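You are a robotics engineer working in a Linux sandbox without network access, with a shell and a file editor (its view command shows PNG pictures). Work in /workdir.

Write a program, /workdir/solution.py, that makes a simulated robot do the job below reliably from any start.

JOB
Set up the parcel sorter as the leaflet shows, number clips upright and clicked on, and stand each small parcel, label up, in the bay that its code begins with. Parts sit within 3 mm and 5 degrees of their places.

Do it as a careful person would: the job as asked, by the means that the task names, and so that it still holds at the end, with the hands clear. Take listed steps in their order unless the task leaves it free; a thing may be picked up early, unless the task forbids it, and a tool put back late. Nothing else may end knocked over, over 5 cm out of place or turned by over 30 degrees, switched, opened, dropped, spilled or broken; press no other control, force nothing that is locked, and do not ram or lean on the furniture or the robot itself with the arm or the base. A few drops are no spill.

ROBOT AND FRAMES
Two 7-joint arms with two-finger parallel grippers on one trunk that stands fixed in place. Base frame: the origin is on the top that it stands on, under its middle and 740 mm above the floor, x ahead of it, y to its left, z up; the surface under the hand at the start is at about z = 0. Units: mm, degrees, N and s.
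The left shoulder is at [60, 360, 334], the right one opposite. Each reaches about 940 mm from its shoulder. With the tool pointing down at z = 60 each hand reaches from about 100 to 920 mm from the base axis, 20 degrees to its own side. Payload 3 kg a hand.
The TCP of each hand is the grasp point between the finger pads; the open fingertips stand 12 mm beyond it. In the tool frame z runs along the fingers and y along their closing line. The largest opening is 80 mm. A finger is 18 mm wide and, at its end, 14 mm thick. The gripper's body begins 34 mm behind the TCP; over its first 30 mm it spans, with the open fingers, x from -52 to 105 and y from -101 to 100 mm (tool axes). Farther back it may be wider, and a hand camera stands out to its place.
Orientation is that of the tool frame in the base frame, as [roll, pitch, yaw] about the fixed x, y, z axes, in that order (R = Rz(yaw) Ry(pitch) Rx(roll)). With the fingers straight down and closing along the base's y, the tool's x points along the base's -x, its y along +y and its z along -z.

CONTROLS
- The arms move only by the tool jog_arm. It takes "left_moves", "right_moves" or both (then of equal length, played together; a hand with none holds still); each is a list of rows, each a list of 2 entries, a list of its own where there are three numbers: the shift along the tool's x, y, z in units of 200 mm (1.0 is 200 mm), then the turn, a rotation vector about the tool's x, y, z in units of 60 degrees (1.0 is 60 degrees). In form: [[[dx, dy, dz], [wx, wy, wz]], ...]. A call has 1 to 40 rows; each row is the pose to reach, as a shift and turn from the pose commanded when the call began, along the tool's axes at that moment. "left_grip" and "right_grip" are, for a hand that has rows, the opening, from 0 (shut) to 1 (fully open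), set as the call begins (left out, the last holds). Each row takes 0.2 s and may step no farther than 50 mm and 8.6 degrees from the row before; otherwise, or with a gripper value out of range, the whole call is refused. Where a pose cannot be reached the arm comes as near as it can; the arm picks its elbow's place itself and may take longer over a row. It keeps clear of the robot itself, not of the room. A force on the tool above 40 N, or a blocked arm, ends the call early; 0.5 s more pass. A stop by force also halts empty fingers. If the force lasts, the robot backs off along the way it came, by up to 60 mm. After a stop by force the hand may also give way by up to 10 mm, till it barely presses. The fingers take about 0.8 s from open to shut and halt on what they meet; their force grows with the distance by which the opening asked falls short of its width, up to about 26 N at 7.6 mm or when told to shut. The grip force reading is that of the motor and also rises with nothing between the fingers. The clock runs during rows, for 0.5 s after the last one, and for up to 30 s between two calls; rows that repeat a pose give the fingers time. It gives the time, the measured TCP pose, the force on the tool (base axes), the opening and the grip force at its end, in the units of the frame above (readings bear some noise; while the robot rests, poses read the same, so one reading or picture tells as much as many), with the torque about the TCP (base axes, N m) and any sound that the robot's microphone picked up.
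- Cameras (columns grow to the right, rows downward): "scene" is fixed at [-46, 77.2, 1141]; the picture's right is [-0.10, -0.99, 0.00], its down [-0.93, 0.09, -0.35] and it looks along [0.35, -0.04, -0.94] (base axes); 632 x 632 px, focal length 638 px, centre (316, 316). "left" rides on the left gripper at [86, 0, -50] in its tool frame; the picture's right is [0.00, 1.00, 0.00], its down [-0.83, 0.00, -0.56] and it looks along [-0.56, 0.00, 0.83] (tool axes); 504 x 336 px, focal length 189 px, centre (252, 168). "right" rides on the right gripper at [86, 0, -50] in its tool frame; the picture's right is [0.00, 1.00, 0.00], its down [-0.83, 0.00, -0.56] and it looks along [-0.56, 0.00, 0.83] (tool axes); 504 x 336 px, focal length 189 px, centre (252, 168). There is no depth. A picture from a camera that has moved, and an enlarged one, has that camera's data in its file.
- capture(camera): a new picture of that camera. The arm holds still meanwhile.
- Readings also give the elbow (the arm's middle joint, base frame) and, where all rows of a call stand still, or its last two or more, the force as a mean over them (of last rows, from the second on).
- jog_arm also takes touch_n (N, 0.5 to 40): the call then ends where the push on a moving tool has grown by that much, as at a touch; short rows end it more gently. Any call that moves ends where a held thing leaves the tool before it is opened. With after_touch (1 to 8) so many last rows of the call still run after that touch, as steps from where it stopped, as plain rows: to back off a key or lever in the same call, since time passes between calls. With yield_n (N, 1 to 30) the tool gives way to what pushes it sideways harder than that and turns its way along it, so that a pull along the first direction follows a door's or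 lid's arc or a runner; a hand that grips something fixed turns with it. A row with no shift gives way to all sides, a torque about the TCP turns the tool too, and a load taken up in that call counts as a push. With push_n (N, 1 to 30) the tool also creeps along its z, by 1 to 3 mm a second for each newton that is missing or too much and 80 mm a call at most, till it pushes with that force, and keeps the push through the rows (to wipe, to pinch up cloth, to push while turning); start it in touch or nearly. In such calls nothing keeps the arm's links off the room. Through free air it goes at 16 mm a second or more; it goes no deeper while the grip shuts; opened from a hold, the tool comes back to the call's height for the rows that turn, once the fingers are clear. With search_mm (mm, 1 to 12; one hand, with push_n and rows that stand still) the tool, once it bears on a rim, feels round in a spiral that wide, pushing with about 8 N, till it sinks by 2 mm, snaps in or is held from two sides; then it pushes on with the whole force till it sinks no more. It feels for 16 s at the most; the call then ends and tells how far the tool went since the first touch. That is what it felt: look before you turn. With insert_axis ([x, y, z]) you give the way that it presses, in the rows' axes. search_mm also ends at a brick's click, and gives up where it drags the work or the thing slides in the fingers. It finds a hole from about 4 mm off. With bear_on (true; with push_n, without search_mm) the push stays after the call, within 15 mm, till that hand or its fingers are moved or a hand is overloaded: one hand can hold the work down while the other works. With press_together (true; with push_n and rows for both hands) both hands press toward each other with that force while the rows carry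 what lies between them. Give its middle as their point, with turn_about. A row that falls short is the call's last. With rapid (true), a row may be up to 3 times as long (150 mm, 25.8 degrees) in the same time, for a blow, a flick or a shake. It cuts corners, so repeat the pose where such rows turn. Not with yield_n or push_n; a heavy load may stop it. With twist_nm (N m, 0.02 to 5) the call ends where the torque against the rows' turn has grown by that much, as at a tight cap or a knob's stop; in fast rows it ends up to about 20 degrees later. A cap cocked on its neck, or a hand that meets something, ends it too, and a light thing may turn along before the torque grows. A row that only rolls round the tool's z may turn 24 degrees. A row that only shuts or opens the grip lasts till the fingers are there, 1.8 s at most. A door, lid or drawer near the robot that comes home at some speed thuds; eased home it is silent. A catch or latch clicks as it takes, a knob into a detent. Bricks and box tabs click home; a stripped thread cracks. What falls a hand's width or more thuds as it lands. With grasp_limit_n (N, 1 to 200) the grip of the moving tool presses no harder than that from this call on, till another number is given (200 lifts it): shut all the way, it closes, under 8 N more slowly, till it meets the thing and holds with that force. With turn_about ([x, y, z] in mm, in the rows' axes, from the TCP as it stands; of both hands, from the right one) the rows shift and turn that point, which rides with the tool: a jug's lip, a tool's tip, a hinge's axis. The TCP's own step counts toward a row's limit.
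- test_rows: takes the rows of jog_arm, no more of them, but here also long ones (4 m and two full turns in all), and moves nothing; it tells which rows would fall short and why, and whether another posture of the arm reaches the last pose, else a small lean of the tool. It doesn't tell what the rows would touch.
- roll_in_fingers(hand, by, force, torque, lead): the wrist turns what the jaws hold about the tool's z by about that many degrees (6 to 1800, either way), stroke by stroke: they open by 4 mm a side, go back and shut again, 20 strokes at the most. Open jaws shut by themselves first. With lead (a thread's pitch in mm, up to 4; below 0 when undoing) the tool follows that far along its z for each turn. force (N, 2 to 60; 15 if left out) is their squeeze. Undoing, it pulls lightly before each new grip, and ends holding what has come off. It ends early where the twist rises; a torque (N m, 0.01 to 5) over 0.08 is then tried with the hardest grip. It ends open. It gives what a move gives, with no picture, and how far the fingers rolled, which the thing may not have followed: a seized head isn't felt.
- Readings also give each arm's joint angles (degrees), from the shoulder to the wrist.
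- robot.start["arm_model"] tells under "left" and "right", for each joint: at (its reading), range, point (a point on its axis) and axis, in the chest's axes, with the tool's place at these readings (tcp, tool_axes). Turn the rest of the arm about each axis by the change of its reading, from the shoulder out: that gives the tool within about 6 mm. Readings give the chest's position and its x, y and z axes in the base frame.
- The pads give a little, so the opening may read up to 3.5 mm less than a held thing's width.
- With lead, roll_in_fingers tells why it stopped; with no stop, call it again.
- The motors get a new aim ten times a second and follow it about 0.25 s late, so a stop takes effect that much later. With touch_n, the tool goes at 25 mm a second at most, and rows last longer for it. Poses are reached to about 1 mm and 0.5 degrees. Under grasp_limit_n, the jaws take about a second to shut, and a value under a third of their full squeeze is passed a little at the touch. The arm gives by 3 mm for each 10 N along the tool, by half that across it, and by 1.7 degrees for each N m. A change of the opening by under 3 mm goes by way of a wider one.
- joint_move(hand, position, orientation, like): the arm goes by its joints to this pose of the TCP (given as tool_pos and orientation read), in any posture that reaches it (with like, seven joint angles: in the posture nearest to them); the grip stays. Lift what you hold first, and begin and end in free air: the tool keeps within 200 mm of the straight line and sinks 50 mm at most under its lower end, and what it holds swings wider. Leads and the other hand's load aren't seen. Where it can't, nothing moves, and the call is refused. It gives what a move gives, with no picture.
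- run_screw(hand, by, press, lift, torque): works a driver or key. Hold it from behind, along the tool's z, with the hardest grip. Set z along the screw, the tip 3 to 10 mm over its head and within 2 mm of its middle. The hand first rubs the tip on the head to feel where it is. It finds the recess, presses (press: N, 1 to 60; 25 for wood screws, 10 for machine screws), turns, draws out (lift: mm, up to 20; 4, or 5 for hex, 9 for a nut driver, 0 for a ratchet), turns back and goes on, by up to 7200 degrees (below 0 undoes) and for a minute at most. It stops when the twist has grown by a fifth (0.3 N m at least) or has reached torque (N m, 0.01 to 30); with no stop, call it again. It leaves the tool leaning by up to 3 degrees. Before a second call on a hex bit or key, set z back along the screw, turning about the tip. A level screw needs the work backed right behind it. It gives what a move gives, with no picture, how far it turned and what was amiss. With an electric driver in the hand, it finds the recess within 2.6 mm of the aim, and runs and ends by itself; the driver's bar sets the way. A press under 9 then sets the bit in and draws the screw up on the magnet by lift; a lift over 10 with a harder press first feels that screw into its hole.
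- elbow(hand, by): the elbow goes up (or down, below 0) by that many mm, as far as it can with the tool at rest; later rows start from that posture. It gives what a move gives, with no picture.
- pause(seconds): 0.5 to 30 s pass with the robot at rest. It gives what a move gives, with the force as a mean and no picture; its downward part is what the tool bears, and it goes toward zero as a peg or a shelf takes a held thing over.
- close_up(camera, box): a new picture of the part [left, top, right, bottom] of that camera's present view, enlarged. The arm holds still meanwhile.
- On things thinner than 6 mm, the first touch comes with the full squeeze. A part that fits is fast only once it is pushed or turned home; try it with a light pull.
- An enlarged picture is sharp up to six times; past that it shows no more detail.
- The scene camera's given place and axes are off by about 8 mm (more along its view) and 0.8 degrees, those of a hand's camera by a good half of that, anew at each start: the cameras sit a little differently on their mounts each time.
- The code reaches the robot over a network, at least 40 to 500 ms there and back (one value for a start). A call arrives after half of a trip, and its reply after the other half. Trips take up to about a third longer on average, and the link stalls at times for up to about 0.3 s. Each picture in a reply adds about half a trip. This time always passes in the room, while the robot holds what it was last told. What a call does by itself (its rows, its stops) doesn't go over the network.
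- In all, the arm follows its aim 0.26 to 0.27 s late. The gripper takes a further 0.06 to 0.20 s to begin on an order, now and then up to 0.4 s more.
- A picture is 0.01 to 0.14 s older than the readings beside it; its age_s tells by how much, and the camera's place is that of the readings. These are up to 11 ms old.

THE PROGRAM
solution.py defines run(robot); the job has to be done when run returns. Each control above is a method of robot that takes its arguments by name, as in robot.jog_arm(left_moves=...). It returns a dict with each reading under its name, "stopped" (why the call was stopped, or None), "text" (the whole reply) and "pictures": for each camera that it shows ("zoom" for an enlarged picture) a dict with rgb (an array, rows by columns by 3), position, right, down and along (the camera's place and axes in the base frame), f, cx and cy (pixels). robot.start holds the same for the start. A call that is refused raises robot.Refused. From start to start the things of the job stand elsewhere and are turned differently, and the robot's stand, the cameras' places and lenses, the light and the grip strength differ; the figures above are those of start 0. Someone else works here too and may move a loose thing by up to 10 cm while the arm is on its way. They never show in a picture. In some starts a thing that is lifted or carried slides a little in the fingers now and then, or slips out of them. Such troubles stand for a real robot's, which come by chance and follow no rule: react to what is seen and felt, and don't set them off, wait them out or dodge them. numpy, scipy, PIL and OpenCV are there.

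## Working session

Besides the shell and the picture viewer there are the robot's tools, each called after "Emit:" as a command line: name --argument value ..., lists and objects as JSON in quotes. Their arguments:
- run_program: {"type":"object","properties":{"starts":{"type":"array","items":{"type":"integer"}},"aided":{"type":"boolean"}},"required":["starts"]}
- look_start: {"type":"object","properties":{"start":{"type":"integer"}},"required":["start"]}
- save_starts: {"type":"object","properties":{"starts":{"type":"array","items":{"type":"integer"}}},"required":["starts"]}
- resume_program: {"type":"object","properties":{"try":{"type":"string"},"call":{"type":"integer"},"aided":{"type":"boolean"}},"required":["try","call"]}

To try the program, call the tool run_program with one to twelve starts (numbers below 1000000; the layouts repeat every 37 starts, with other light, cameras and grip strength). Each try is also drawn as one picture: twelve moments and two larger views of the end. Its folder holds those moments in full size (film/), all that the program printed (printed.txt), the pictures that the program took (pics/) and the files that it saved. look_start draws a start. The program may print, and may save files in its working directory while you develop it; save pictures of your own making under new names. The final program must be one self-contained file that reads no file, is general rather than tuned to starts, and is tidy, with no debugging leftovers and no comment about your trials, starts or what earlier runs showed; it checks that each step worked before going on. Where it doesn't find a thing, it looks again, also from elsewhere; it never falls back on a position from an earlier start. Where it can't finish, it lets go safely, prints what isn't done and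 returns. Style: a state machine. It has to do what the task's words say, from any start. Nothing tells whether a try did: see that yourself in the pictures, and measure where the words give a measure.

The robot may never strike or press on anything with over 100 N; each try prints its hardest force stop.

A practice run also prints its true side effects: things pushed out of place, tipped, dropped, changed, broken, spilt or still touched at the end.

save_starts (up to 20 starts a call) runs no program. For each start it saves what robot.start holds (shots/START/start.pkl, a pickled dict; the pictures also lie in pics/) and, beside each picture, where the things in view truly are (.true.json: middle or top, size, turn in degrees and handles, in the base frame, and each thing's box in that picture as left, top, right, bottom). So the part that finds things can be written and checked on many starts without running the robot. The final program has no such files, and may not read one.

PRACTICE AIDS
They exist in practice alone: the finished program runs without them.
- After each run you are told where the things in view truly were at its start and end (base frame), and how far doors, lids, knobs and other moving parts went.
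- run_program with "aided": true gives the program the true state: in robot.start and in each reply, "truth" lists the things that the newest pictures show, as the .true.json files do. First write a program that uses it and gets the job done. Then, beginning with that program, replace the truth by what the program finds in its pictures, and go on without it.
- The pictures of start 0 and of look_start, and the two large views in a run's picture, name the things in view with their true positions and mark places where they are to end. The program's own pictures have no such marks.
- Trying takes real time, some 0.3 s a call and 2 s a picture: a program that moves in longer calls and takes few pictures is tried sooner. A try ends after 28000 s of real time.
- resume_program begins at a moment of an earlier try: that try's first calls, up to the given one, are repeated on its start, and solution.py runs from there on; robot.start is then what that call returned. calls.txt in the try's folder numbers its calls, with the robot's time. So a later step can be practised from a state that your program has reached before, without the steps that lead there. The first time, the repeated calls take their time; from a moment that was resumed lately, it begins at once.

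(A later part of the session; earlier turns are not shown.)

Emit:
run_program --starts '[215,216,209,187]'

```text
start 215: the program ran to its end; ended at 1150 s after 738 calls; force stops 0; side effects: none; picture: runs/047_start215/film.png
truly, at the start (base frame, mm): short divider middle [246.0, 402.0, 22.0], turned 0.0 degrees; short divider middle [246.0, 364.0, 22.0], turned 0.0 degrees; short divider middle [246.0, 326.0, 22.0], turned 0.0 degrees; short divider middle [246.0, 288.0, 22.0], turned 0.0 degrees; long divider middle [416.0, 55.0, 22.0], turned -90.0 degrees; small parcel middle [431.0, -227.0, 36.0], turned 130.0 degrees; small parcel middle [433.0, -367.0, 34.0], turned 63.0 degrees; small parcel middle [317.0, -194.0, 29.0], turned 19.0 degrees; small parcel middle [232.0, -380.0, 38.0], turned -67.0 degrees; number clip middle [622.0, 380.0, 10.0], turned 40.0 degrees; number clip middle [381.0, 283.0, 10.0], turned -173.0 degrees; number clip middle [437.0, 328.0, 10.0], turned 22.0 degrees; number clip middle [392.0, 384.0, 10.0], turned 92.0 degrees; number clip middle [518.0, 428.0, 10.0], turned 165.0 degrees; steel roller middle [321.0, 520.0, 24.0], turned 0.0 degrees; brake roller middle [263.0, 520.0, 24.0], turned 0.0 degrees
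truly, at the end (base frame, mm): short divider middle [261.0, -102.0, 24.0], turned 180.0 degrees; short divider middle [261.0, 3.0, 24.0], turned 0.0 degrees; short divider middle [262.0, 108.0, 24.0], turned 0.0 degrees; short divider middle [262.0, 213.0, 24.0], turned 0.0 degrees; long divider middle [262.0, 55.0, 24.0], turned -90.0 degrees; small parcel middle [297.0, 161.0, 37.0], turned -90.0 degrees; small parcel middle [298.0, 54.0, 42.0], turned -90.0 degrees; small parcel middle [296.0, -51.0, 34.0], turned -90.0 degrees; small parcel middle [225.0, 160.0, 40.0], turned -90.0 degrees; small parcel middle [225.0, 55.0, 35.0], turned -90.0 degrees; small parcel middle [227.0, -51.0, 44.0], turned -90.0 degrees; number clip middle [338.0, 188.0, 52.0], turned -90.0 degrees; number clip middle [338.0, 83.0, 52.0], turned -90.0 degrees; number clip middle [338.0, -22.0, 52.0], turned -90.0 degrees; number clip middle [184.0, 188.0, 52.0], turned -90.0 degrees; number clip middle [184.0, 83.0, 52.0], turned -90.0 degrees
calls 738 pics 118 t 1150.3

start 216: the program ran to its end; ended at 1867 s after 1319 calls; force stops 0; side effects: none; picture: runs/047_start216/film.png
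truly, at the start (base frame, mm): short divider middle [296.0, 302.0, 22.0], turned 0.0 degrees; short divider middle [296.0, 264.0, 22.0], turned 0.0 degrees; short divider middle [296.0, 226.0, 22.0], turned 0.0 degrees; short divider middle [296.0, 188.0, 22.0], turned 0.0 degrees; long divider middle [466.0, -45.0, 22.0], turned -90.0 degrees; small parcel middle [410.0, -386.0, 31.0], turned 93.0 degrees; small parcel middle [271.0, -443.0, 36.0], turned 46.0 degrees; small parcel middle [310.0, -557.0, 28.0], turned 20.0 degrees; small parcel middle [577.0, -398.0, 34.0], turned -6.0 degrees; small parcel middle [127.0, -179.0, 29.0], turned 120.0 degrees; small parcel middle [304.0, -330.0, 38.0], turned 154.0 degrees; number clip middle [552.0, 188.0, 10.0], turned 59.0 degrees; number clip middle [137.0, 129.0, 10.0], turned -157.0 degrees; number clip middle [465.0, 286.0, 10.0], turned 84.0 degrees; number clip middle [172.0, -92.0, 10.0], turned 130.0 degrees; number clip middle [131.0, 262.0, 10.0], turned 36.0 degrees
truly, at the end (base frame, mm): short divider middle [311.0, -202.0, 24.0], turned 0.0 degrees; short divider middle [311.0, -97.0, 24.0], turned 0.0 degrees; short divider middle [311.0, 8.0, 24.0], turned 0.0 degrees; short divider middle [311.0, 113.0, 24.0], turned 0.0 degrees; long divider middle [310.0, -45.0, 24.0], turned -90.0 degrees; small parcel middle [347.0, 60.0, 37.0], turned -90.0 degrees; small parcel middle [349.0, -45.0, 42.0], turned -90.0 degrees; small parcel middle [346.0, -150.0, 34.0], turned -90.0 degrees; small parcel middle [275.0, 60.0, 40.0], turned -90.0 degrees; small parcel middle [274.0, -45.0, 35.0], turned -90.0 degrees; small parcel middle [276.0, -151.0, 44.0], turned -90.0 degrees; number clip middle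 [552.0, 188.0, 10.0], turned 59.0 degrees; number clip middle [388.0, -17.0, 52.0], turned -90.0 degrees; number clip middle [388.0, -122.0, 52.0], turned -90.0 degrees; number clip middle [234.0, 88.0, 52.0], turned -90.0 degrees; number clip middle [234.0, -17.0, 52.0], turned -90.0 degrees
Setback: there is no way to move clip 1.
Setback: there is no clear way for the right arm.
Setback: there is no way to move clip 1.
Setback: there is no way to move clip 1.
Setback: parcel 4 slipped out of the fingers.
Not done: clip 1.
calls 1319 pics 219 t 1866.8

start 209: the program ran to its end; ended at 931 s after 642 calls; force stops 0; side effects: none; picture: runs/047_start209/film.png
truly, at the start (base frame, mm): short divider middle [296.0, 302.0, 22.0], turned 0.0 degrees; short divider middle [296.0, 264.0, 22.0], turned 0.0 degrees; short divider middle [296.0, 226.0, 22.0], turned 0.0 degrees; short divider middle [296.0, 188.0, 22.0], turned 0.0 degrees; long divider middle [466.0, -45.0, 22.0], turned -90.0 degrees; small parcel middle [447.0, -295.0, 31.0], turned -2.0 degrees; small parcel middle [308.0, -586.0, 36.0], turned 172.0 degrees; small parcel middle [212.0, -289.0, 28.0], turned 92.0 degrees; small parcel middle [543.0, -449.0, 34.0], turned -35.0 degrees; small parcel middle [92.0, -196.0, 29.0], turned -41.0 degrees; small parcel middle [226.0, -449.0, 38.0], turned 103.0 degrees; number clip middle [436.0, 116.0, 10.0], turned -103.0 degrees; number clip middle [460.0, 170.0, 10.0], turned -56.0 degrees; number clip middle [606.0, 250.0, 10.0], turned -120.0 degrees; number clip middle [410.0, 175.0, 10.0], turned -150.0 degrees; number clip middle [424.0, 306.0, 10.0], turned -153.0 degrees
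truly, at the end (base frame, mm): short divider middle [311.0, -202.0, 24.0], turned 0.0 degrees; short divider middle [311.0, -97.0, 24.0], turned 0.0 degrees; short divider middle [310.0, 8.0, 24.0], turned 0.0 degrees; short divider middle [310.0, 113.0, 24.0], turned 0.0 degrees; long divider middle [310.0, -44.0, 24.0], turned -90.0 degrees; small parcel middle [346.0, 60.0, 37.0], turned -90.0 degrees; small parcel middle [347.0, -46.0, 42.0], turned -90.0 degrees; small parcel middle [346.0, -150.0, 34.0], turned -90.0 degrees; small parcel middle [275.0, 60.0, 40.0], turned -90.0 degrees; small parcel middle [274.0, -45.0, 35.0], turned -90.0 degrees; small parcel middle [275.0, -152.0, 44.0], turned -90.0 degrees; number clip middle [388.0, 88.0, 52.0], turned -90.0 degrees; number clip middle [388.0, -17.0, 52.0], turned -90.0 degrees; number clip middle [388.0, -122.0, 52.0], turned -90.0 degrees; number clip middle [234.0, 88.0, 52.0], turned -90.0 degrees; number clip middle [234.0, -17.0, 52.0], turned -90.0 degrees
Setback: the hand met something on its way to parcel 4.
calls 642 pics 134 t 931.0

start 187: the program ran to its end; ended at 1079 s after 726 calls; force stops 0; side effects: none; picture: runs/047_start187/film.png
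truly, at the start (base frame, mm): short divider middle [296.0, 302.0, 22.0], turned 0.0 degrees; short divider middle [296.0, 264.0, 22.0], turned 0.0 degrees; short divider middle [296.0, 226.0, 22.0], turned 0.0 degrees; short divider middle [296.0, 188.0, 22.0], turned 0.0 degrees; long divider middle [466.0, -45.0, 22.0], turned -90.0 degrees; small parcel middle [576.0, -391.0, 31.0], turned -53.0 degrees; small parcel middle [426.0, -420.0, 36.0], turned -24.0 degrees; small parcel middle [73.0, -157.0, 28.0], turned 6.0 degrees; small parcel middle [115.0, -50.0, 34.0], turned 131.0 degrees; small parcel middle [395.0, -263.0, 29.0], turned -92.0 degrees; small parcel middle [275.0, -346.0, 38.0], turned -121.0 degrees; number clip middle [446.0, 431.0, 10.0], turned -4.0 degrees; number clip middle [499.0, 17.0, 10.0], turned 170.0 degrees; number clip middle [142.0, 95.0, 10.0], turned 27.0 degrees; number clip middle [538.0, 207.0, 10.0], turned -17.0 degrees; number clip middle [455.0, 179.0, 10.0], turned 103.0 degrees
truly, at the end (base frame, mm): short divider middle [311.0, -202.0, 24.0], turned 0.0 degrees; short divider middle [311.0, -97.0, 24.0], turned 0.0 degrees; short divider middle [311.0, 8.0, 24.0], turned 0.0 degrees; short divider middle [310.0, 113.0, 24.0], turned 0.0 degrees; long divider middle [311.0, -44.0, 24.0], turned -90.0 degrees; small parcel middle [348.0, 60.0, 37.0], turned -90.0 degrees; small parcel middle [347.0, -45.0, 42.0], turned -90.0 degrees; small parcel middle [348.0, -151.0, 34.0], turned -90.0 degrees; small parcel middle [276.0, 60.0, 40.0], turned -90.0 degrees; small parcel middle [274.0, -44.0, 35.0], turned -90.0 degrees; small parcel middle [275.0, -151.0, 44.0], turned -90.0 degrees; number clip middle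 [388.0, 88.0, 52.0], turned -90.0 degrees; number clip middle [388.0, -17.0, 52.0], turned -90.0 degrees; number clip middle [388.0, -122.0, 52.0], turned -90.0 degrees; number clip middle [234.0, 88.0, 52.0], turned -91.0 degrees; number clip middle [234.0, -17.0, 52.0], turned -90.0 degrees
calls 726 pics 124 t 1079.2
```

```bash
cd /workdir && grep -n -E "^(plan|survey|find_leaflet|    tray|PRINT|clear_away|put|take|confirm.*parcel|measure)" runs/047_start216/trace.txt | cut -c1-230 | grep -v -E "^[0-9]+:(take|put).*None" | tail -75
```

```text
895:confirm left parcel 6 -> True cpu0.0
896:clear_away parcel 6 -> T(parcel 6 left grasp P[ 0.  0. 28.][180.   0. 180.] cost 2.7 pick 0.0 open 68 put 0.0 open 58 goal P[600. 320.  38.][   0.    0. -135.]) cpu1.2
897:plan clip 1 -> T(parcel 6 left grasp P[ 0.  0. 28.][180.   0. 180.] cost 2.7 pick 0.0 open 68 put 0.0 open 58 goal P[600. 320.  38.][   0.    0. -135.]) cpu3.2
900:confirm left parcel 6 -> True cpu0.0
924:confirm left parcel 6 -> True cpu0.0
925:clear_away parcel 6 -> T(parcel 6 left grasp P[ 0.  0. 28.][180.   0. 180.] cost 2.7 pick 0.0 open 68 put 0.0 open 58 goal P[600. 320.  38.][   0.    0. -135.]) cpu1.2
926:plan clip 1 -> T(parcel 6 left grasp P[ 0.  0. 28.][180.   0. 180.] cost 2.7 pick 0.0 open 68 put 0.0 open 58 goal P[600. 320.  38.][   0.    0. -135.]) cpu3.4
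929:confirm left parcel 6 -> True cpu0.0
953:confirm left parcel 6 -> True cpu0.0
954:clear_away parcel 6 -> T(parcel 6 left grasp P[ 0.  0. 28.][180.   0. 180.] cost 2.7 pick 0.0 open 68 put 0.0 open 58 goal P[600. 320.  38.][   0.    0. -135.]) cpu1.2
955:plan clip 1 -> T(parcel 6 left grasp P[ 0.  0. 28.][180.   0. 180.] cost 2.7 pick 0.0 open 68 put 0.0 open 58 goal P[600. 320.  38.][   0.    0. -135.]) cpu3.4
958:confirm left parcel 6 -> True cpu0.0
985:confirm left parcel 6 -> True cpu0.0
986:clear_away parcel 6 -> T(parcel 6 left grasp P[ 0.  0. 28.][180.   0. 180.] cost 2.7 pick 0.0 open 68 put 0.0 open 58 goal P[600. 320.  38.][   0.    0. -135.]) cpu1.4
987:plan clip 1 -> T(parcel 6 left grasp P[ 0.  0. 28.][180.   0. 180.] cost 2.7 pick 0.0 open 68 put 0.0 open 58 goal P[600. 320.  38.][   0.    0. -135.]) cpu3.7
990:confirm left parcel 6 -> True cpu0.0
1023:confirm left parcel 6 -> True cpu0.0
1024:clear_away parcel 6 -> T(parcel 6 left grasp P[ 0.  0. 28.][180.   0. 180.] cost 2.7 pick 0.0 open 68 put 0.0 open 58 goal P[600. 320.  38.][   0.    0. -135.]) cpu1.5
1025:plan clip 1 -> T(parcel 6 left grasp P[ 0.  0. 28.][180.   0. 180.] cost 2.7 pick 0.0 open 68 put 0.0 open 58 goal P[600. 320.  38.][   0.    0. -135.]) cpu3.9
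1028:confirm left parcel 6 -> True cpu0.0
1052:confirm left parcel 6 -> True cpu0.0
1053:clear_away parcel 6 -> T(parcel 6 left grasp P[ 0.  0. 28.][180.   0. 180.] cost 2.7 pick 0.0 open 68 put 0.0 open 58 goal P[600. 320.  38.][   0.    0. -135.]) cpu1.5
1054:plan clip 1 -> T(parcel 6 left grasp P[ 0.  0. 28.][180.   0. 180.] cost 2.7 pick 0.0 open 68 put 0.0 open 58 goal P[600. 320.  38.][   0.    0. -135.]) cpu3.9
1057:confirm left parcel 6 -> True cpu0.0
1081:confirm left parcel 6 -> True cpu0.0
1082:clear_away parcel 6 -> T(parcel 6 left grasp P[ 0.  0. 28.][180.   0. 180.] cost 2.7 pick 0.0 open 68 put 0.0 open 58 goal P[600. 320.  38.][   0.    0. -135.]) cpu1.5
1083:plan clip 1 -> T(parcel 6 left grasp P[ 0.  0. 28.][180.   0. 180.] cost 2.7 pick 0.0 open 68 put 0.0 open 58 goal P[600. 320.  38.][   0.    0. -135.]) cpu3.9
1084:PRINT Setback: there is no way to move clip 1.
1085:plan clip 2 -> T(clip 2 right grasp P[ 0.  0. 12.][180. -15.   0.] cost 4.0 pick 3.3 open 35 put 0.3 open 25 goal P[388.2 -17.   52. ][  0.   0. -90.]) cpu0.4
1119:plan clip 3 -> T(clip 3 left grasp P[0. 0. 6.][180.   0.  90.] cost 2.2 pick 0.4 open 46 put 1.1 open 36 goal P[ 388.1 -122.    52. ][  0.   0. -90.]) cpu0.0
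1155:plan clip 4 -> T(clip 4 left grasp P[-0. -0.  6.][-180.     0.  -115.3] cost 12.1 pick 7.7 open 51 put 0.0 open 41 goal P[460. 260.  10.][  0.   0. -90.]) cpu2.2
1189:plan clip 4 -> T(clip 4 right grasp P[0. 0. 6.][180.   0. -90.] cost 1.8 pick 0.4 open 46 put 1.0 open 36 goal P[233.9  88.1  52. ][  0.   0. -90.]) cpu0.0
1224:plan clip 5 -> T(clip 5 right grasp P[-5.2 -7.4 12. ][-180.    25.  -125.1] cost 23.2 pick 17.2 open 80 put 1.5 open 41 goal P[460. 260.  10.][0. 0. 0.]) cpu4.7
1244:take SETBACK there is no clear way for the right arm
1245:PRINT Setback: there is no clear way for the right arm.
1256:measure  -> None cpu0.2
1257:plan clip 5 -> T(clip 5 right grasp P[ 3.7 -8.2 12. ][180.   25.  -65.9] cost 22.5 pick 16.9 open 80 put 1.8 open 40 goal P[460. 260.  10.][  0.   0. -45.]) cpu5.3
1340:plan clip 5 -> T(clip 5 left grasp P[0. 0. 6.][180.   0.  90.] cost 1.7 pick 0.4 open 46 put 1.0 open 36 goal P[233.8 -16.9  52. ][  0.   0. -90.]) cpu0.0
1375:plan clip 6 -> T(clip 6 left grasp P[0. 0. 6.][180.   0.  90.] cost 2.4 pick 0.4 open 40 put 1.1 open 36 goal P[ 233.7 -121.9   52. ][  0.   0. -90.]) cpu0.0
1410:plan clip 1 -> T(clip 1 left grasp P[-0. -0.  6.][180.   -0.   46.6] cost 13.7 pick 6.6 open 80 put 0.0 open 40 goal P[460. 260.  10.][0. 0. 0.]) cpu1.9
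1411:PRINT Setback: there is no way to move clip 1.
1412:plan clip 1 -> T(clip 1 left grasp P[-0. -0.  6.][180.   -0.   46.6] cost 13.7 pick 6.6 open 80 put 0.0 open 40 goal P[460. 260.  10.][0. 0. 0.]) cpu1.8
1413:PRINT Setback: there is no way to move clip 1.
1414:plan parcel 1 -> T(parcel 1 right grasp P[ 0.  0. 27.][180.   0.   0.] cost 2.9 pick 2.2 open 71 put 0.1 open 61 goal P[346.5  60.   36.8][  0.   0. -90.]) cpu0.0
1419:confirm right parcel 1 -> True cpu0.0
1443:confirm right parcel 1 -> True cpu0.0
1444:plan parcel 2 -> T(parcel 2 left grasp P[30.  0. 36.][180. -35. 180.] cost 9.2 pick 7.7 open 67 put 0.8 open 57 goal P[347.5 -45.   41.8][  0.   0. -90.]) cpu1.2
1452:confirm left parcel 2 -> True cpu0.0
1478:confirm left parcel 2 -> True cpu0.0
1479:plan parcel 3 -> T(parcel 3 right grasp P[ 6.   0.  27.5][180.   0.   0.] cost 6.7 pick 4.3 open 66 put 1.4 open 56 goal P[ 346.4 -150.    33.3][  0.   0. -90.]) cpu0.6
1484:confirm right parcel 3 -> True cpu0.0
1507:confirm right parcel 3 -> True cpu0.0
1508:plan parcel 4 -> T(parcel 4 right grasp P[ 0.  0. 24.][180.   0.   0.] cost 3.9 pick 0.1 open 72 put 2.9 open 59 goal P[275.5  60.1  39.8][  0.   0. -90.]) cpu0.2
1513:confirm right parcel 4 -> True cpu0.0
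1521:take SETBACK parcel 4 slipped out of the fingers
1522:PRINT Setback: parcel 4 slipped out of the fingers.
1525:measure  -> None cpu0.0
1546:plan parcel 4 -> T(parcel 4 right grasp P[ 0.  0. 24.][180.   0.   0.] cost 3.8 pick 0.1 open 72 put 2.9 open 59 goal P[275.5  60.1  39.8][  0.   0. -90.]) cpu0.1
1550:confirm right parcel 4 -> True cpu0.0
1579:confirm right parcel 4 -> True cpu0.0
1580:plan parcel 5 -> T(parcel 5 left grasp P[ 0.   0.  31.5][180. -15. 180.] cost 11.1 pick 7.0 open 69 put 3.4 open 59 goal P[274.3 -44.9  34.8][  0.   0. -90.]) cpu8.1
1588:confirm left parcel 5 -> True cpu0.0
1632:confirm left parcel 5 -> True cpu0.0
1633:plan parcel 6 -> T(parcel 6 left grasp P[ 0.  0. 28.][180.   0. 180.] cost 2.4 pick 0.0 open 68 put 1.8 open 58 goal P[ 275.4 -149.9   43.8][  0.   0. -90.]) cpu0.0
1638:confirm left parcel 6 -> True cpu0.0
1667:confirm left parcel 6 -> True cpu0.0
1680:confirm left parcel 1 -> True cpu0.0
1682:confirm left parcel 2 -> True cpu0.0
1684:confirm left parcel 3 -> True cpu0.0
1686:confirm left parcel 4 -> True cpu0.0
1688:confirm left parcel 5 -> True cpu0.0
1690:confirm left parcel 6 -> True cpu0.0
1691:measure  -> None cpu0.4
1694:PRINT Not done: clip 1.
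1695:PRINT calls 1319 pics 219 t 1866.8
```

```bash
cd /workdir && sed -n '1464,1478p;1604,1632p' runs/047_start216/trace.txt | cut -c1-170; echo; grep -n "^plan parcel" runs/047_start187/trace.txt | cut -c1-200
```

```text
  #1144 pic177 close_up
held_pose left P[ 5.5 -0.1 46.7][179.9  33.4 179.9] -> P[ 5.4 -0.1 47.2][179.7  33.8 179.8] cpu0.0
  #1145 t1609 jog_a l [347.7 -75.5 169.8] w 48.9 F [-1.  -0.9 -0.5] M [-4  0  2]    
  #1146 t1613 jog_a l [347.7 -75.7  82.7] w 48.9 F [ 0.5  0.2 -0.7] M [-4 -4  0] {'touch_n': 3}   
  #1147 t1615 jog_a l [347.6 -75.8  80.2] w 48.9 F [ 0.2 -0.1 -2.1] M [-5 -2  1]    
  #1148 t1616 jog_a l [347.9 -75.8  78.1] w 48.9 F [ 0.   0.3 -0.1] M [-2 -2  2]    
  #1149 t1617 jog_a l [348.  -75.9  77.9] w 48.9 F [-0.2  1.7  4.8] M [ 7 -2  3]    
  #1150 t1618 jog_a l [347.6 -75.8  77.9] w 48.9 F [0.7 0.7 2.7] M [ 9 -3 -2]    
  #1151 t1620 jog_a l [347.7 -75.8  77.9] w 56.7 F [-0.1  0.8  0.2] M [ 1 -2  0] {'left_grip': 0.7125}   
  #1152 t1620 jog_a l [347.3 -75.8  80.5] w 56.7 F [-0.7  0.1  0.2] M [ 3 -2  0]    
  #1153 t1622 jog_a l [347.3 -76.2 168.2] w 56.7 F [ 0.3  0.  -0.6] M [2 1 0]    
  #1154 t1624 jog_a l [347.3 -76.2 168.2] w 80.1 F [-0.1 -0.1  0.4] M [0 0 0] {'left_grip': 1.0}   
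put  P[347.5 -45.   41.8][  0.   0. -90.] True -> None cpu0.1
  #1155 pic178 close_up
confirm left parcel 2 -> True cpu0.0
  #1253 joint_move REFUSED it found no way there; nothing moved left [  6.  31.  74. 130. -64.  44. -94.] [array([  6.,  32.,  74., 131., -64.,  43., -96.]), array([-60.,
  #1254 joint_move REFUSED it found no way there; nothing moved left [  10.   20.   69.  132.  -49.   36. -105.] [array([  6.,  32.,  74., 131., -64.,  43., -96.]), array
  #1255 t1791 joint l [ 171.9 -177.9  192.7] w 50.7 F [-0.2  0.2 -0.8] M [ 0 -1  4]    [   9   25   71  132  -56   39 -101]
  #1256 joint_move REFUSED it found no way there; nothing moved left [  10.   20.   69.  132.  -49.   36. -105.] [array([   9.,   25.,   71.,  132.,  -56.,   39., -101.])
  #1257 joint_move REFUSED it found no way there; nothing moved left [  10.   22.   70.  132.  -53.   38. -103.] [array([   9.,   25.,   71.,  132.,  -56.,   39., -101.])
  #1258 t1792 joint l [ 172.1 -178.   194.4] w 50.7 F [ 0.9  0.2 -0.5] M [ 4 -1 -2]    [  10   23   70  132  -54   38 -102]
  #1259 joint_move REFUSED it found no way there; nothing moved left [  10.   22.   70.  132.  -53.   38. -103.] [array([  10.,   23.,   70.,  132.,  -54.,   38., -102.])
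WINDING 4 [  10.   23.   70.  132.  -54.   38. -102.] [ 57.   8.   7. 135. -10.  51. -19.] cpu0.1
  #1260 t1793 joint l [ 203.6 -148.9  161.7] w 50.7 F [ 0.   0.4 -0.8] M [ 2  2 -3]    [ 15  26  62 128 -45  49 -85]
  #1261 t1795 joint l [ 414.5 -215.6  249.8] w 50.7 F [-1.   0.3 -1. ] M [-3  1 -2]    [ 19  28  48 109 -68  49 -82]
  #1262 t1797 joint l [274.  -45.2 158.6] w 50.7 F [ 0.1  0.2 -1.6] M [0 0 2]    [ 56   8   8 135 -10  51 -19]
  #1263 pic202 close_up
held_pose left P[-8.2  0.  28.6][-179.8   15.  -179.5] -> P[-7.3  0.6 29. ][-179.5   14.6 -179.7] cpu0.0
  #1264 t1798 jog_a l [274.5 -44.  158. ] w 50.7 F [-0.6 -0.7 -0.2] M [ 5 -4  1]    
  #1265 t1802 jog_a l [273.5 -44.4  70.6] w 50.7 F [-0.6 -0.1 -1.6] M [-2  0  1] {'touch_n': 3}   
  #1266 t1803 jog_a l [270.1 -44.5  70.3] w 50.7 F [-0.6  0.  -1.1] M [1 1 1]    
  #1267 t1804 jog_a l [270.  -44.5  68.2] w 50.7 F [-0.4  0.1 -1.3] M [ 6 -1  0]    
  #1268 t1805 jog_a l [270.1 -44.3  65.9] w 50.7 F [-0.4 -0.5 -0.2] M [2 2 1]    
  #1269 t1806 jog_a l [270.1 -44.4  65.9] w 50.7 F [-1.1  1.8  5.4] M [4 1 0]    
  #1270 t1807 jog_a l [270.2 -44.4  65.9] w 50.7 F [-0.6 -0.8  2.2] M [ 1  3 -1]    
  #1271 t1809 jog_a l [270.2 -44.4  65.8] w 53.8 F [0.  0.5 0.1] M [-1  1  0] {'left_grip': 0.67625}   
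  #1272 t1810 jog_a l [275.8 -43.5  64.7] w 53.8 F [-0.9  0.3  0.5] M [-2  2 -1]    
  #1273 t1811 jog_a l [274.5 -44.2  64.7] w 53.8 F [-0.5  0.1  0.3] M [-1  1  4]    
  #1274 t1812 jog_a l [274.4 -44.1  68.2] w 53.8 F [ 0.5  0.6 -0.6] M [ 1 -1  2]    
  #1275 t1814 jog_a l [273.3 -43.7 157.1] w 53.8 F [-0.3  0.1  0. ] M [ 1  0 -2]    
  #1276 t1815 jog_a l [273.3 -43.7 157.1] w 79.7 F [-0.4 -0.5  0.2] M [ 0 -3 -2] {'left_grip': 1.0}   
put  P[274.3 -44.9  34.8][  0.   0. -90.] True -> None cpu1.2
  #1277 pic203 close_up
confirm left parcel 5 -> True cpu0.0

571:plan parcel 1 -> T(parcel 1 right grasp P[ 6.  0. 21.][180.   0.   0.] cost 2.4 pick 0.7 open 71 put 1.2 open 61 goal P[346.4  59.9  36.8][  0.  -0. -90.]) cpu0.0
607:plan parcel 2 -> T(parcel 2 right grasp P[ 6.  0. 26.][180.   0.   0.] cost 1.3 pick 0.5 open 67 put 0.1 open 57 goal P[347.3 -45.1  41.8][  0.  -0. -90.]) cpu0.0
635:plan parcel 3 -> T(parcel 3 left grasp P[18.  0. 30.][180. -25. 180.] cost 9.2 pick 8.2 open 66 put 0.2 open 56 goal P[ 346.2 -150.1   33.3][  0.  -0. -90.]) cpu0.9
678:plan parcel 4 -> T(parcel 4 left grasp P[ 0.  0. 30.][180. -35.   0.] cost 10.4 pick 3.6 open 72 put 0.6 open 62 goal P[480. 260.  34.][   0.    0. -135.]) cpu2.1
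711:plan parcel 4 -> T(parcel 4 right grasp P[ 0.  0. 24.][180.   0.   0.] cost 3.8 pick 0.5 open 72 put 2.9 open 59 goal P[275.4  60.   39.8][  0.  -0. -90.]) cpu0.1
752:plan parcel 5 -> T(parcel 5 left grasp P[ 0.  0. 29.][180.   0. 180.] cost 4.5 pick 1.1 open 69 put 3.1 open 59 goal P[274.1 -45.   34.8][  0.  -0. -90.]) cpu0.3
787:plan parcel 6 -> T(parcel 6 left grasp P[ 0.  0. 28.][180.   0. 180.] cost 2.3 pick 0.1 open 68 put 1.8 open 58 goal P[ 275.2 -150.    43.8][  0.  -0. -90.]) cpu0.0
843:plan parcel 2 -> T(parcel 2 left grasp P[ 6.  0. 26.][180.   0. 180.] cost 1.5 pick 0.9 open 61 put 0.5 open 57 goal P[347.3 -45.1  41.8][  0.  -0. -90.]) cpu0.0
```

```bash
cd /workdir && sed -n '575,606p;752,890p' runs/047_start187/trace.txt | grep -v -E "REFUSED|pic[0-9]" | cut -c1-140
```

```text
confirm right parcel 1 -> True cpu0.0
  #479 t692 jog_a r [ 579.6 -394.9  150.3] w 71.0 F [ 0.  -1.1 -0.7] M [-2 -2 -2] {'right_grip': 0.8875}   
  #480 t696 jog_a r [ 580.1 -394.3   54.7] w 71.0 F [-0.5 -0.4 -0.1] M [-1  0 -2] {'touch_n': 5}   
  #481 t698 jog_a r [ 580.1 -395.6   51.9] w 71.0 F [ 1.   0.4 -0.3] M [-4  0 -4] {'touch_n': 5}   
  #482 t699 jog_a r [ 580.  -395.7   51.9] w 53.0 F [-0.5 -0.9  0.1] M [ 0 -1 -1] {'right_grip': 0.0}   
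held_pose right P[-6.4  0.  20.9][180.   0.   0.] -> P[-6.  -0.3 20.9][179.8   0.4  -0.1] cpu0.0
  #484 t702 jog_a r [ 578.8 -396.3  149.3] w 53.0 F [ 0.4  0.2 -1. ] M [-1 -1 -3]    
take T(parcel 1 right grasp P[ 6.  0. 21.][180.   0.   0.] cost 2.4 pick 0.7 open 71 put 1.2 open 61 goal P[346.4  59.9  36.8][  0.  -0. -90
  #485 t704 joint r [ 578.5 -395.5  299.4] w 53.0 F [-0.3 -0.5 -0.4] M [ 1 -2  1]    [   1   -3   -5  127    0   56 -131]
  #486 t707 joint r [345.9  54.2 299. ] w 53.0 F [ 0.4 -0.2 -0.6] M [ 0 -4  1]    [ 48  -5   7 130   1  56 -35]
  #487 t708 joint r [346.2  53.9 150.5] w 53.0 F [ 0.8 -0.6 -1.2] M [-1  0  3]    [ 47  10   8 137  -2  34 -33]
held_pose right P[-6.  -0.3 20.9][179.8   0.4  -0.1] -> P[-5.5 -0.4 20.9][179.5   0.7  -0.2] cpu0.0
  #489 t710 jog_a r [346.5  53.9 151. ] w 53.0 F [ 0.5  0.  -0.5] M [-1 -2  3]    
  #490 t714 jog_a r [346.2  53.   63.6] w 53.0 F [ 0.9  0.1 -1.5] M [3 0 0] {'touch_n': 3}   
  #491 t715 jog_a r [346.3  53.3  61.4] w 53.0 F [ 0.8 -0.3  0. ] M [ 1 -1 -1]    
  #492 t716 jog_a r [347.3  54.   59. ] w 53.0 F [-0.6  0.  -1.2] M [1 2 0]    
  #493 t718 jog_a r [347.5  54.5  58.1] w 53.0 F [0.5 0.4 1.7] M [-3  7  0]    
  #494 t719 jog_a r [347.3  54.3  58.1] w 53.0 F [0.5 0.1 9.3] M [-8 10  4]    
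  #495 t720 jog_a r [346.   52.9  60.4] w 53.0 F [-0.1  0.6  0.2] M [1 2 2]    
  #496 t721 jog_a r [346.1  53.   58.4] w 53.0 F [ 0.3  0.4 -1. ] M [2 4 3]    
  #497 t723 jog_a r [347.   53.7  57.9] w 53.0 F [-1.6  0.   5.5] M [-4  6  0]    
  #498 t724 jog_a r [346.5  53.9  57.9] w 53.0 F [0.5 0.3 2.7] M [-3  2  5]    
  #499 t725 jog_a r [346.4  53.7  56.6] w 60.7 F [ 0.2  0.  -0.6] M [-1 -5  0] {'right_grip': 0.7625}   
  #500 t726 jog_a r [346.8  53.4  61.1] w 60.7 F [ 0.1 -0.4 -0.2] M [-4 -2 -1]    
  #501 t728 jog_a r [345.7  53.9 148.3] w 60.7 F [-0.1  0.7 -0.4] M [-2  1  2]    
  #502 t730 jog_a r [345.6  55.  148.5] w 80.0 F [ 1.1 -0.9 -0.3] M [-2  2 -1] {'right_grip': 1.0}   
put  P[346.4  59.9  36.8][  0.  -0. -90.] True -> None cpu0.1
confirm right parcel 1 -> True cpu0.0
plan parcel 5 -> T(parcel 5 left grasp P[ 0.  0. 29.][180.   0. 180.] cost 4.5 pick 1.1 open 69 put 3.1 open 59 goal P[274.1 -45.   34.8][  
  #620 t936 joint r [ 492.7 -349.6  339.4] w 79.9 F [-0.2 -0.6  0.3] M [-4 -1 -1]    [  1 -20   0 139   0  61 -14]
  #621 t939 joint r [ 213.  -626.1  491.8] w 79.9 F [ 0.3 -0.2  0.3] M [ 2 -1 -3]    [-60 -45   0 135   0  90   0]
  #622 t942 joint l [591.7 342.2 580.2] w 79.7 F [ 0.  -0.5  0.8] M [1 3 0]    [ -5  -1   7  83  -2  98 -15]
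  #623 t944 joint l [ 394.3 -263.1  493.3] w 79.7 F [-1.3  3.   3.8] M [-19 -12  -1]    [ 59  42   9  32  -6 106 -28]
  #624 t947 joint l [ 396.1 -263.1  156.1] w 79.7 F [-0.7  0.5 -0.6] M [0 1 2]    [ 58  39   5  88  -4  53 -28]
confirm left parcel 5 -> True cpu0.0
  #626 t949 jog_a l [ 394.9 -263.   156. ] w 68.8 F [-0.9 -0.4  0.1] M [ 1  1 -4] {'left_grip': 0.8625}   
  #627 t954 jog_a l [ 395.9 -262.8   62. ] w 68.8 F [0.5 0.4 0.7] M [-1  0 -4] {'touch_n': 5}   
  #628 t954 jog_a l [ 394.7 -262.4   58.9] w 68.8 F [ 0.1 -0.2  0.4] M [-2 -1 -3] {'touch_n': 5}   
  #629 t956 jog_a l [ 394.7 -262.4   58.9] w 50.5 F [0.5 0.  0.5] M [ 2 -1 -1] {'left_grip': 0.0}   
held_pose left P[-0.3  0.  29.9][180.   -0.1 180. ] -> P[ 0.2  0.2 29.1][-179.8    0.1  179.7] cpu0.0
  #631 t959 jog_a l [ 396.  -265.2  155.3] w 50.5 F [ 0.   0.  -1.8] M [-2  0  1]    
take T(parcel 5 left grasp P[ 0.  0. 29.][180.   0. 180.] cost 4.5 pick 1.1 open 69 put 3.1 open 59 goal P[274.1 -45.   34.8][  0.  -0. -90.
  #632 t962 joint l [274.3 -44.6 156.8] w 50.5 F [-0.4 -0.5 -1.4] M [0 1 1]    [ 73   3 -11 146   1  32 -29]
held_pose left P[ 0.2  0.2 29.1][-179.8    0.1  179.7] -> P[ 0.4 -0.  29.4][-179.7    0.1  179.7] cpu0.0
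  #634 t963 jog_a l [274.4 -44.9 156.4] w 50.5 F [-0.4  0.1 -0.4] M [ 3  0 -3]    
  #635 t967 jog_a l [274.6 -45.   70.2] w 50.5 F [ 0.1 -0.3 -1.5] M [ 1  0 -2] {'touch_n': 3}   
  #636 t968 jog_a l [271.5 -44.9  69.7] w 50.5 F [-0.4  0.8 -1.2] M [-4  2 -1]    
  #637 t970 jog_a l [271.  -44.6  66.8] w 50.5 F [-0.1  0.4 -0.7] M [1 2 3]    
  #638 t971 jog_a l [271.1 -44.6  64.9] w 50.5 F [0.  0.6 0.3] M [-2  2  0]    
  #639 t972 jog_a l [270.9 -44.3  64.8] w 50.5 F [ 1.  -0.8  4.3] M [ 6 -8 -2]    
  #640 t973 jog_a l [271.3 -43.9  65. ] w 50.5 F [-0.1 -1.   3.1] M [ 0 -8 -2]    
  #641 t974 jog_a l [271.1 -43.7  63.3] w 53.4 F [-0.4  0.8 -0.6] M [0 0 1] {'left_grip': 0.67375}   
  #642 t976 jog_a l [275.7 -44.8  63.4] w 53.4 F [ 1.7  1.1 -0.2] M [-2 -1 -1]    
  #643 t977 jog_a l [274.5 -44.8  63.6] w 53.4 F [ 0.2 -0.7 -0.2] M [-4 -1 -2]    
  #644 t978 jog_a l [274.4 -44.5  67.9] w 53.4 F [ 0.5 -0.4  0. ] M [-1  0 -1]    
  #645 t980 jog_a l [273.7 -44.1 154.2] w 53.4 F [ 0.2  0.3 -0.4] M [ 1 -2  3]    
  #646 t981 jog_a l [273.7 -44.2 154.5] w 79.4 F [-0.4 -0.2  0.7] M [ 7 -1  2] {'left_grip': 1.0}   
put  P[274.1 -45.   34.8][  0.  -0. -90.] True -> None cpu0.1
confirm left parcel 5 -> True cpu0.0
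plan parcel 6 -> T(parcel 6 left grasp P[ 0.  0. 28.][180.   0. 180.] cost 2.3 pick 0.1 open 68 put 1.8 open 58 goal P[ 275.2 -150.    43.8]
  #648 t985 joint l [578.  340.1 164.1] w 79.4 F [ 0.   0.  -0.6] M [-2  1  0]    [ -5  10   7 133  -2  37 -42]
confirm left parcel 6 -> True cpu0.0
  #650 t987 jog_a l [578.  340.  164.1] w 67.7 F [-0.5  0.5  0. ] M [-1  2  1] {'left_grip': 0.85}   
  #651 t991 jog_a l [577.5 341.7  69.9] w 67.7 F [ 0.4  0.  -0.1] M [4 4 0] {'touch_n': 5}   
  #652 t992 jog_a l [577.9 341.1  66.7] w 67.7 F [ 0.  -0.3  0.3] M [3 1 3] {'touch_n': 5}   
  #653 t994 jog_a l [577.5 341.2  67. ] w 49.9 F [-0.6  1.4 -0.3] M [ 0 -7  1] {'left_grip': 0.0}   
held_pose left P[-0.9  0.  29. ][180.   -0.2 180. ] -> P[-0.  -1.  28.9][ 179.6   -0.8 -180. ] cpu0.0
  #655 t997 jog_a l [577.9 340.3 164.1] w 49.9 F [-0.8 -1.3 -1. ] M [3 0 1]    
take T(parcel 6 left grasp P[ 0.  0. 28.][180.   0. 180.] cost 2.3 pick 0.1 open 68 put 1.8 open 58 goal P[ 275.2 -150.    43.8][  0.  -0. -
  #656 t998 joint l [577.6 340.6 314.1] w 49.9 F [ 0.4 -0.6 -1.1] M [ 1 -1  1]    [ -5  -4   7 126   1  58 -43]
  #657 t1001 joint l [ 274.9 -150.4  313.8] w 49.9 F [ 1.2 -0.7 -1.1] M [1 1 0]    [ 65   2   2 119   0  59 -23]
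  #658 t1003 joint l [ 275.3 -150.4  164. ] w 49.9 F [ 0.   0.7 -1.1] M [ 0  1 -1]    [ 68  15  -1 126   0  39 -23]
held_pose left P[-0.  -1.  28.9][ 179.6   -0.8 -180. ] -> P[-0.  -0.7 28.8][179.8  -0.8 179.7] cpu0.0
  #660 t1004 jog_a l [ 274.5 -149.4  164.4] w 49.9 F [-1.2  0.7 -0.7] M [-4  4  3]    
  #661 t1008 jog_a l [ 275.2 -149.4   77.9] w 49.9 F [ 0.7  0.5 -0.8] M [3 1 0] {'touch_n': 3}   
  #662 t1010 jog_a l [ 275.1 -149.5   75.2] w 49.9 F [ 0.4  0.5 -0.7] M [ 3 -4  1]    
  #663 t1011 jog_a l [ 275.2 -149.6   73.2] w 49.9 F [-0.4 -0.8 -1. ] M [-5 -1  3]    
  #664 t1012 jog_a l [ 275.3 -149.2   73.1] w 49.9 F [-0.4 -0.3  3.5] M [-5  2  0]    
  #665 t1013 jog_a l [ 275.  -149.3   73.1] w 49.9 F [1.7 0.  1.9] M [-16  -3   9]    
  #666 t1015 jog_a l [ 275.  -148.7   71. ] w 57.9 F [ 0.  -0.1  0.8] M [ 2 -2 -2] {'left_grip': 0.725}   
  #667 t1016 jog_a l [ 274.8 -149.1   75.9] w 57.9 F [-0.8  0.5  0.7] M [ 4 -1  0]    
  #668 t1018 jog_a l [ 274.5 -148.4  162.5] w 57.9 F [ 0.2 -1.1 -0.6] M [-3 -3  0]    
  #669 t1020 jog_a l [ 274.4 -148.2  162.4] w 80.0 F [0.6 0.4 0.3] M [-1 -4  2] {'left_grip': 1.0}   
put  P[ 275.2 -150.    43.8][  0.  -0. -90.] True -> None cpu0.1
confirm left parcel 6 -> True cpu0.0
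  #671 t1022 joint l [341.2 -28.7 366.9] w 80.0 F [0.6 0.1 0.5] M [-2  0  0]    [ 39  -5   8 118  16  82  43]
confirm left clip 1 -> True cpu0.0
confirm left clip 2 -> True cpu0.0
confirm left clip 3 -> True cpu0.0
confirm left clip 4 -> True cpu0.0
confirm left clip 5 -> True cpu0.0
confirm left clip 6 -> True cpu0.0
confirm left parcel 1 -> True cpu0.0
confirm left parcel 2 -> True cpu0.0
confirm left parcel 3 -> True cpu0.0
confirm left parcel 4 -> True cpu0.0
confirm left parcel 5 -> True cpu0.0
confirm left parcel 6 -> True cpu0.0
measure  -> None cpu0.4
plan parcel 2 -> T(parcel 2 left grasp P[ 6.  0. 26.][180.   0. 180.] cost 1.5 pick 0.9 open 61 put 0.5 open 57 goal P[347.3 -45.1  41.8][  
  #684 t1029 joint l [348.6 -51.  160.5] w 80.0 F [-0.2 -1.1  0.1] M [3 5 1]    [ 50   8   4 137  -1  35 -35]
confirm left parcel 2 -> True cpu0.0
  #686 t1031 jog_a l [347.5 -50.9 159.5] w 60.5 F [ 0.5  0.4 -0.2] M [0 1 0] {'left_grip': 0.7625}   
  #687 t1035 jog_a l [349.  -51.1  70.6] w 60.5 F [ 0.7  0.5 -0.1] M [ 1 -2 -1] {'touch_n': 5}   
  #688 t1036 jog_a l [349.2 -50.8  67.1] w 60.5 F [0.6 0.1 0.5] M [ 1 -4  2] {'touch_n': 5}   
  #689 t1038 jog_a l [349.2 -50.9  67.3] w 48.8 F [-0.2 -0.1  0.6] M [-2 -1  0] {'left_grip': 0.0}   
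held_pose left P[ 5.9  0.  25.5][180.   -0.1 180. ] -> P[ 5.1 -0.7 25.3][179.9   0.4 179.9] cpu0.0
  #691 t1040 jog_a l [348.3 -50.2 159.7] w 48.8 F [ 0.3  0.  -2.4] M [-5  0  0]    
take T(parcel 2 left grasp P[ 6.  0. 26.][180.   0. 180.] cost 1.5 pick 0.9 open 61 put 0.5 open 57 goal P[347.3 -45.1  41.8][  0.  -0. -90.
  #692 t1042 joint l [347.  -51.6 160.5] w 48.8 F [ 0.  -0.8 -2.5] M [-1  0  1]    [ 44   8  11 137  -3  35 -33]
held_pose left P[ 5.1 -0.7 25.3][179.9   0.4 179.9] -> P[ 6.6 -0.2 25.8][-179.9   -0.3  179.6] cpu0.0
  #694 t1043 jog_a l [348.4 -50.7 160.5] w 48.8 F [ 0.2  0.2 -1.3] M [0 1 2]    
  #695 t1047 jog_a l [346.4 -51.1  73. ] w 48.8 F [-0.6 -0.1 -1.4] M [-3  0  2] {'touch_n': 3}   
  #696 t1048 jog_a l [346.4 -51.   70.2] w 48.8 F [ 0.1 -0.5 -1.4] M [-1 -1  3]    
  #697 t1050 jog_a l [347.4 -51.9  67.9] w 48.8 F [-0.6  0.4 -0.7] M [-3  5 -2]    
  #698 t1051 jog_a l [348.  -51.7  67.4] w 48.8 F [-1.1 -0.5  2.4] M [-3 10  2]    
  #699 t1052 jog_a l [348.  -51.7  67.3] w 48.8 F [-3.2  2.1 12.2] M [10 15  4]    
  #700 t1053 jog_a l [347.9 -49.3  68.8] w 48.8 F [ 0.2  0.3 -2.5] M [ 2  1 -2]    
  #701 t1055 jog_a l [347.7 -49.5  67.3] w 48.8 F [-0.4 -0.1  0.3] M [-1  1  0]    
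  #702 t1056 jog_a l [347.9 -50.4  67.3] w 48.8 F [-1.4  2.5  8.2] M [ 1  9 -1]    
  #703 t1057 jog_a l [346.6 -50.6  68.9] w 48.8 F [-0.1  0.  -2.1] M [ 2 -1 -1]    
  #704 t1058 jog_a l [346.6 -51.   67.2] w 48.8 F [ 0.2 -0.1 -0.3] M [-5  8  3]    
  #705 t1060 jog_a l [346.7 -51.   67.2] w 48.8 F [-0.7 -1.3  6.6] M [5 9 1]    
  #706 t1060 jog_a l [346.7 -51.   67.2] w 48.8 F [-1.4 -1.6  4.5] M [1 9 0]    
  #707 t1063 jog_a l [346.7 -50.8  67.2] w 56.9 F [ 0.6 -0.5 -0.2] M [-2  0 -1] {'left_grip': 0.7125}   
  #708 t1064 jog_a l [347.2 -51.   70.6] w 56.9 F [ 0.6 -0.5 -0.2] M [1 1 2]    
  #709 t1066 jog_a l [347.6 -50.6 159.7] w 56.9 F [ 0.5  1.4 -0.7] M [-3  1  0]    
  #710 t1068 jog_a l [347.6 -50.7 159.6] w 79.8 F [-0.2  0.8  0.6] M [-1  0  2] {'left_grip': 1.0}   
put  P[347.3 -45.1  41.8][  0.  -0. -90.] True -> None cpu0.1
confirm left parcel 2 -> True cpu0.0
  #712 t1071 joint l [340.6 -29.3 366.3] w 79.8 F [ 0.2 -0.7 -0.3] M [ 3  0 -1]    [ 38  -5   9 118  16  82  43]
confirm left clip 1 -> True cpu0.0
confirm left clip 2 -> True cpu0.0
confirm left clip 3 -> True cpu0.0
confirm left clip 4 -> True cpu0.0
confirm left clip 5 -> True cpu0.0
confirm left clip 6 -> True cpu0.0
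```

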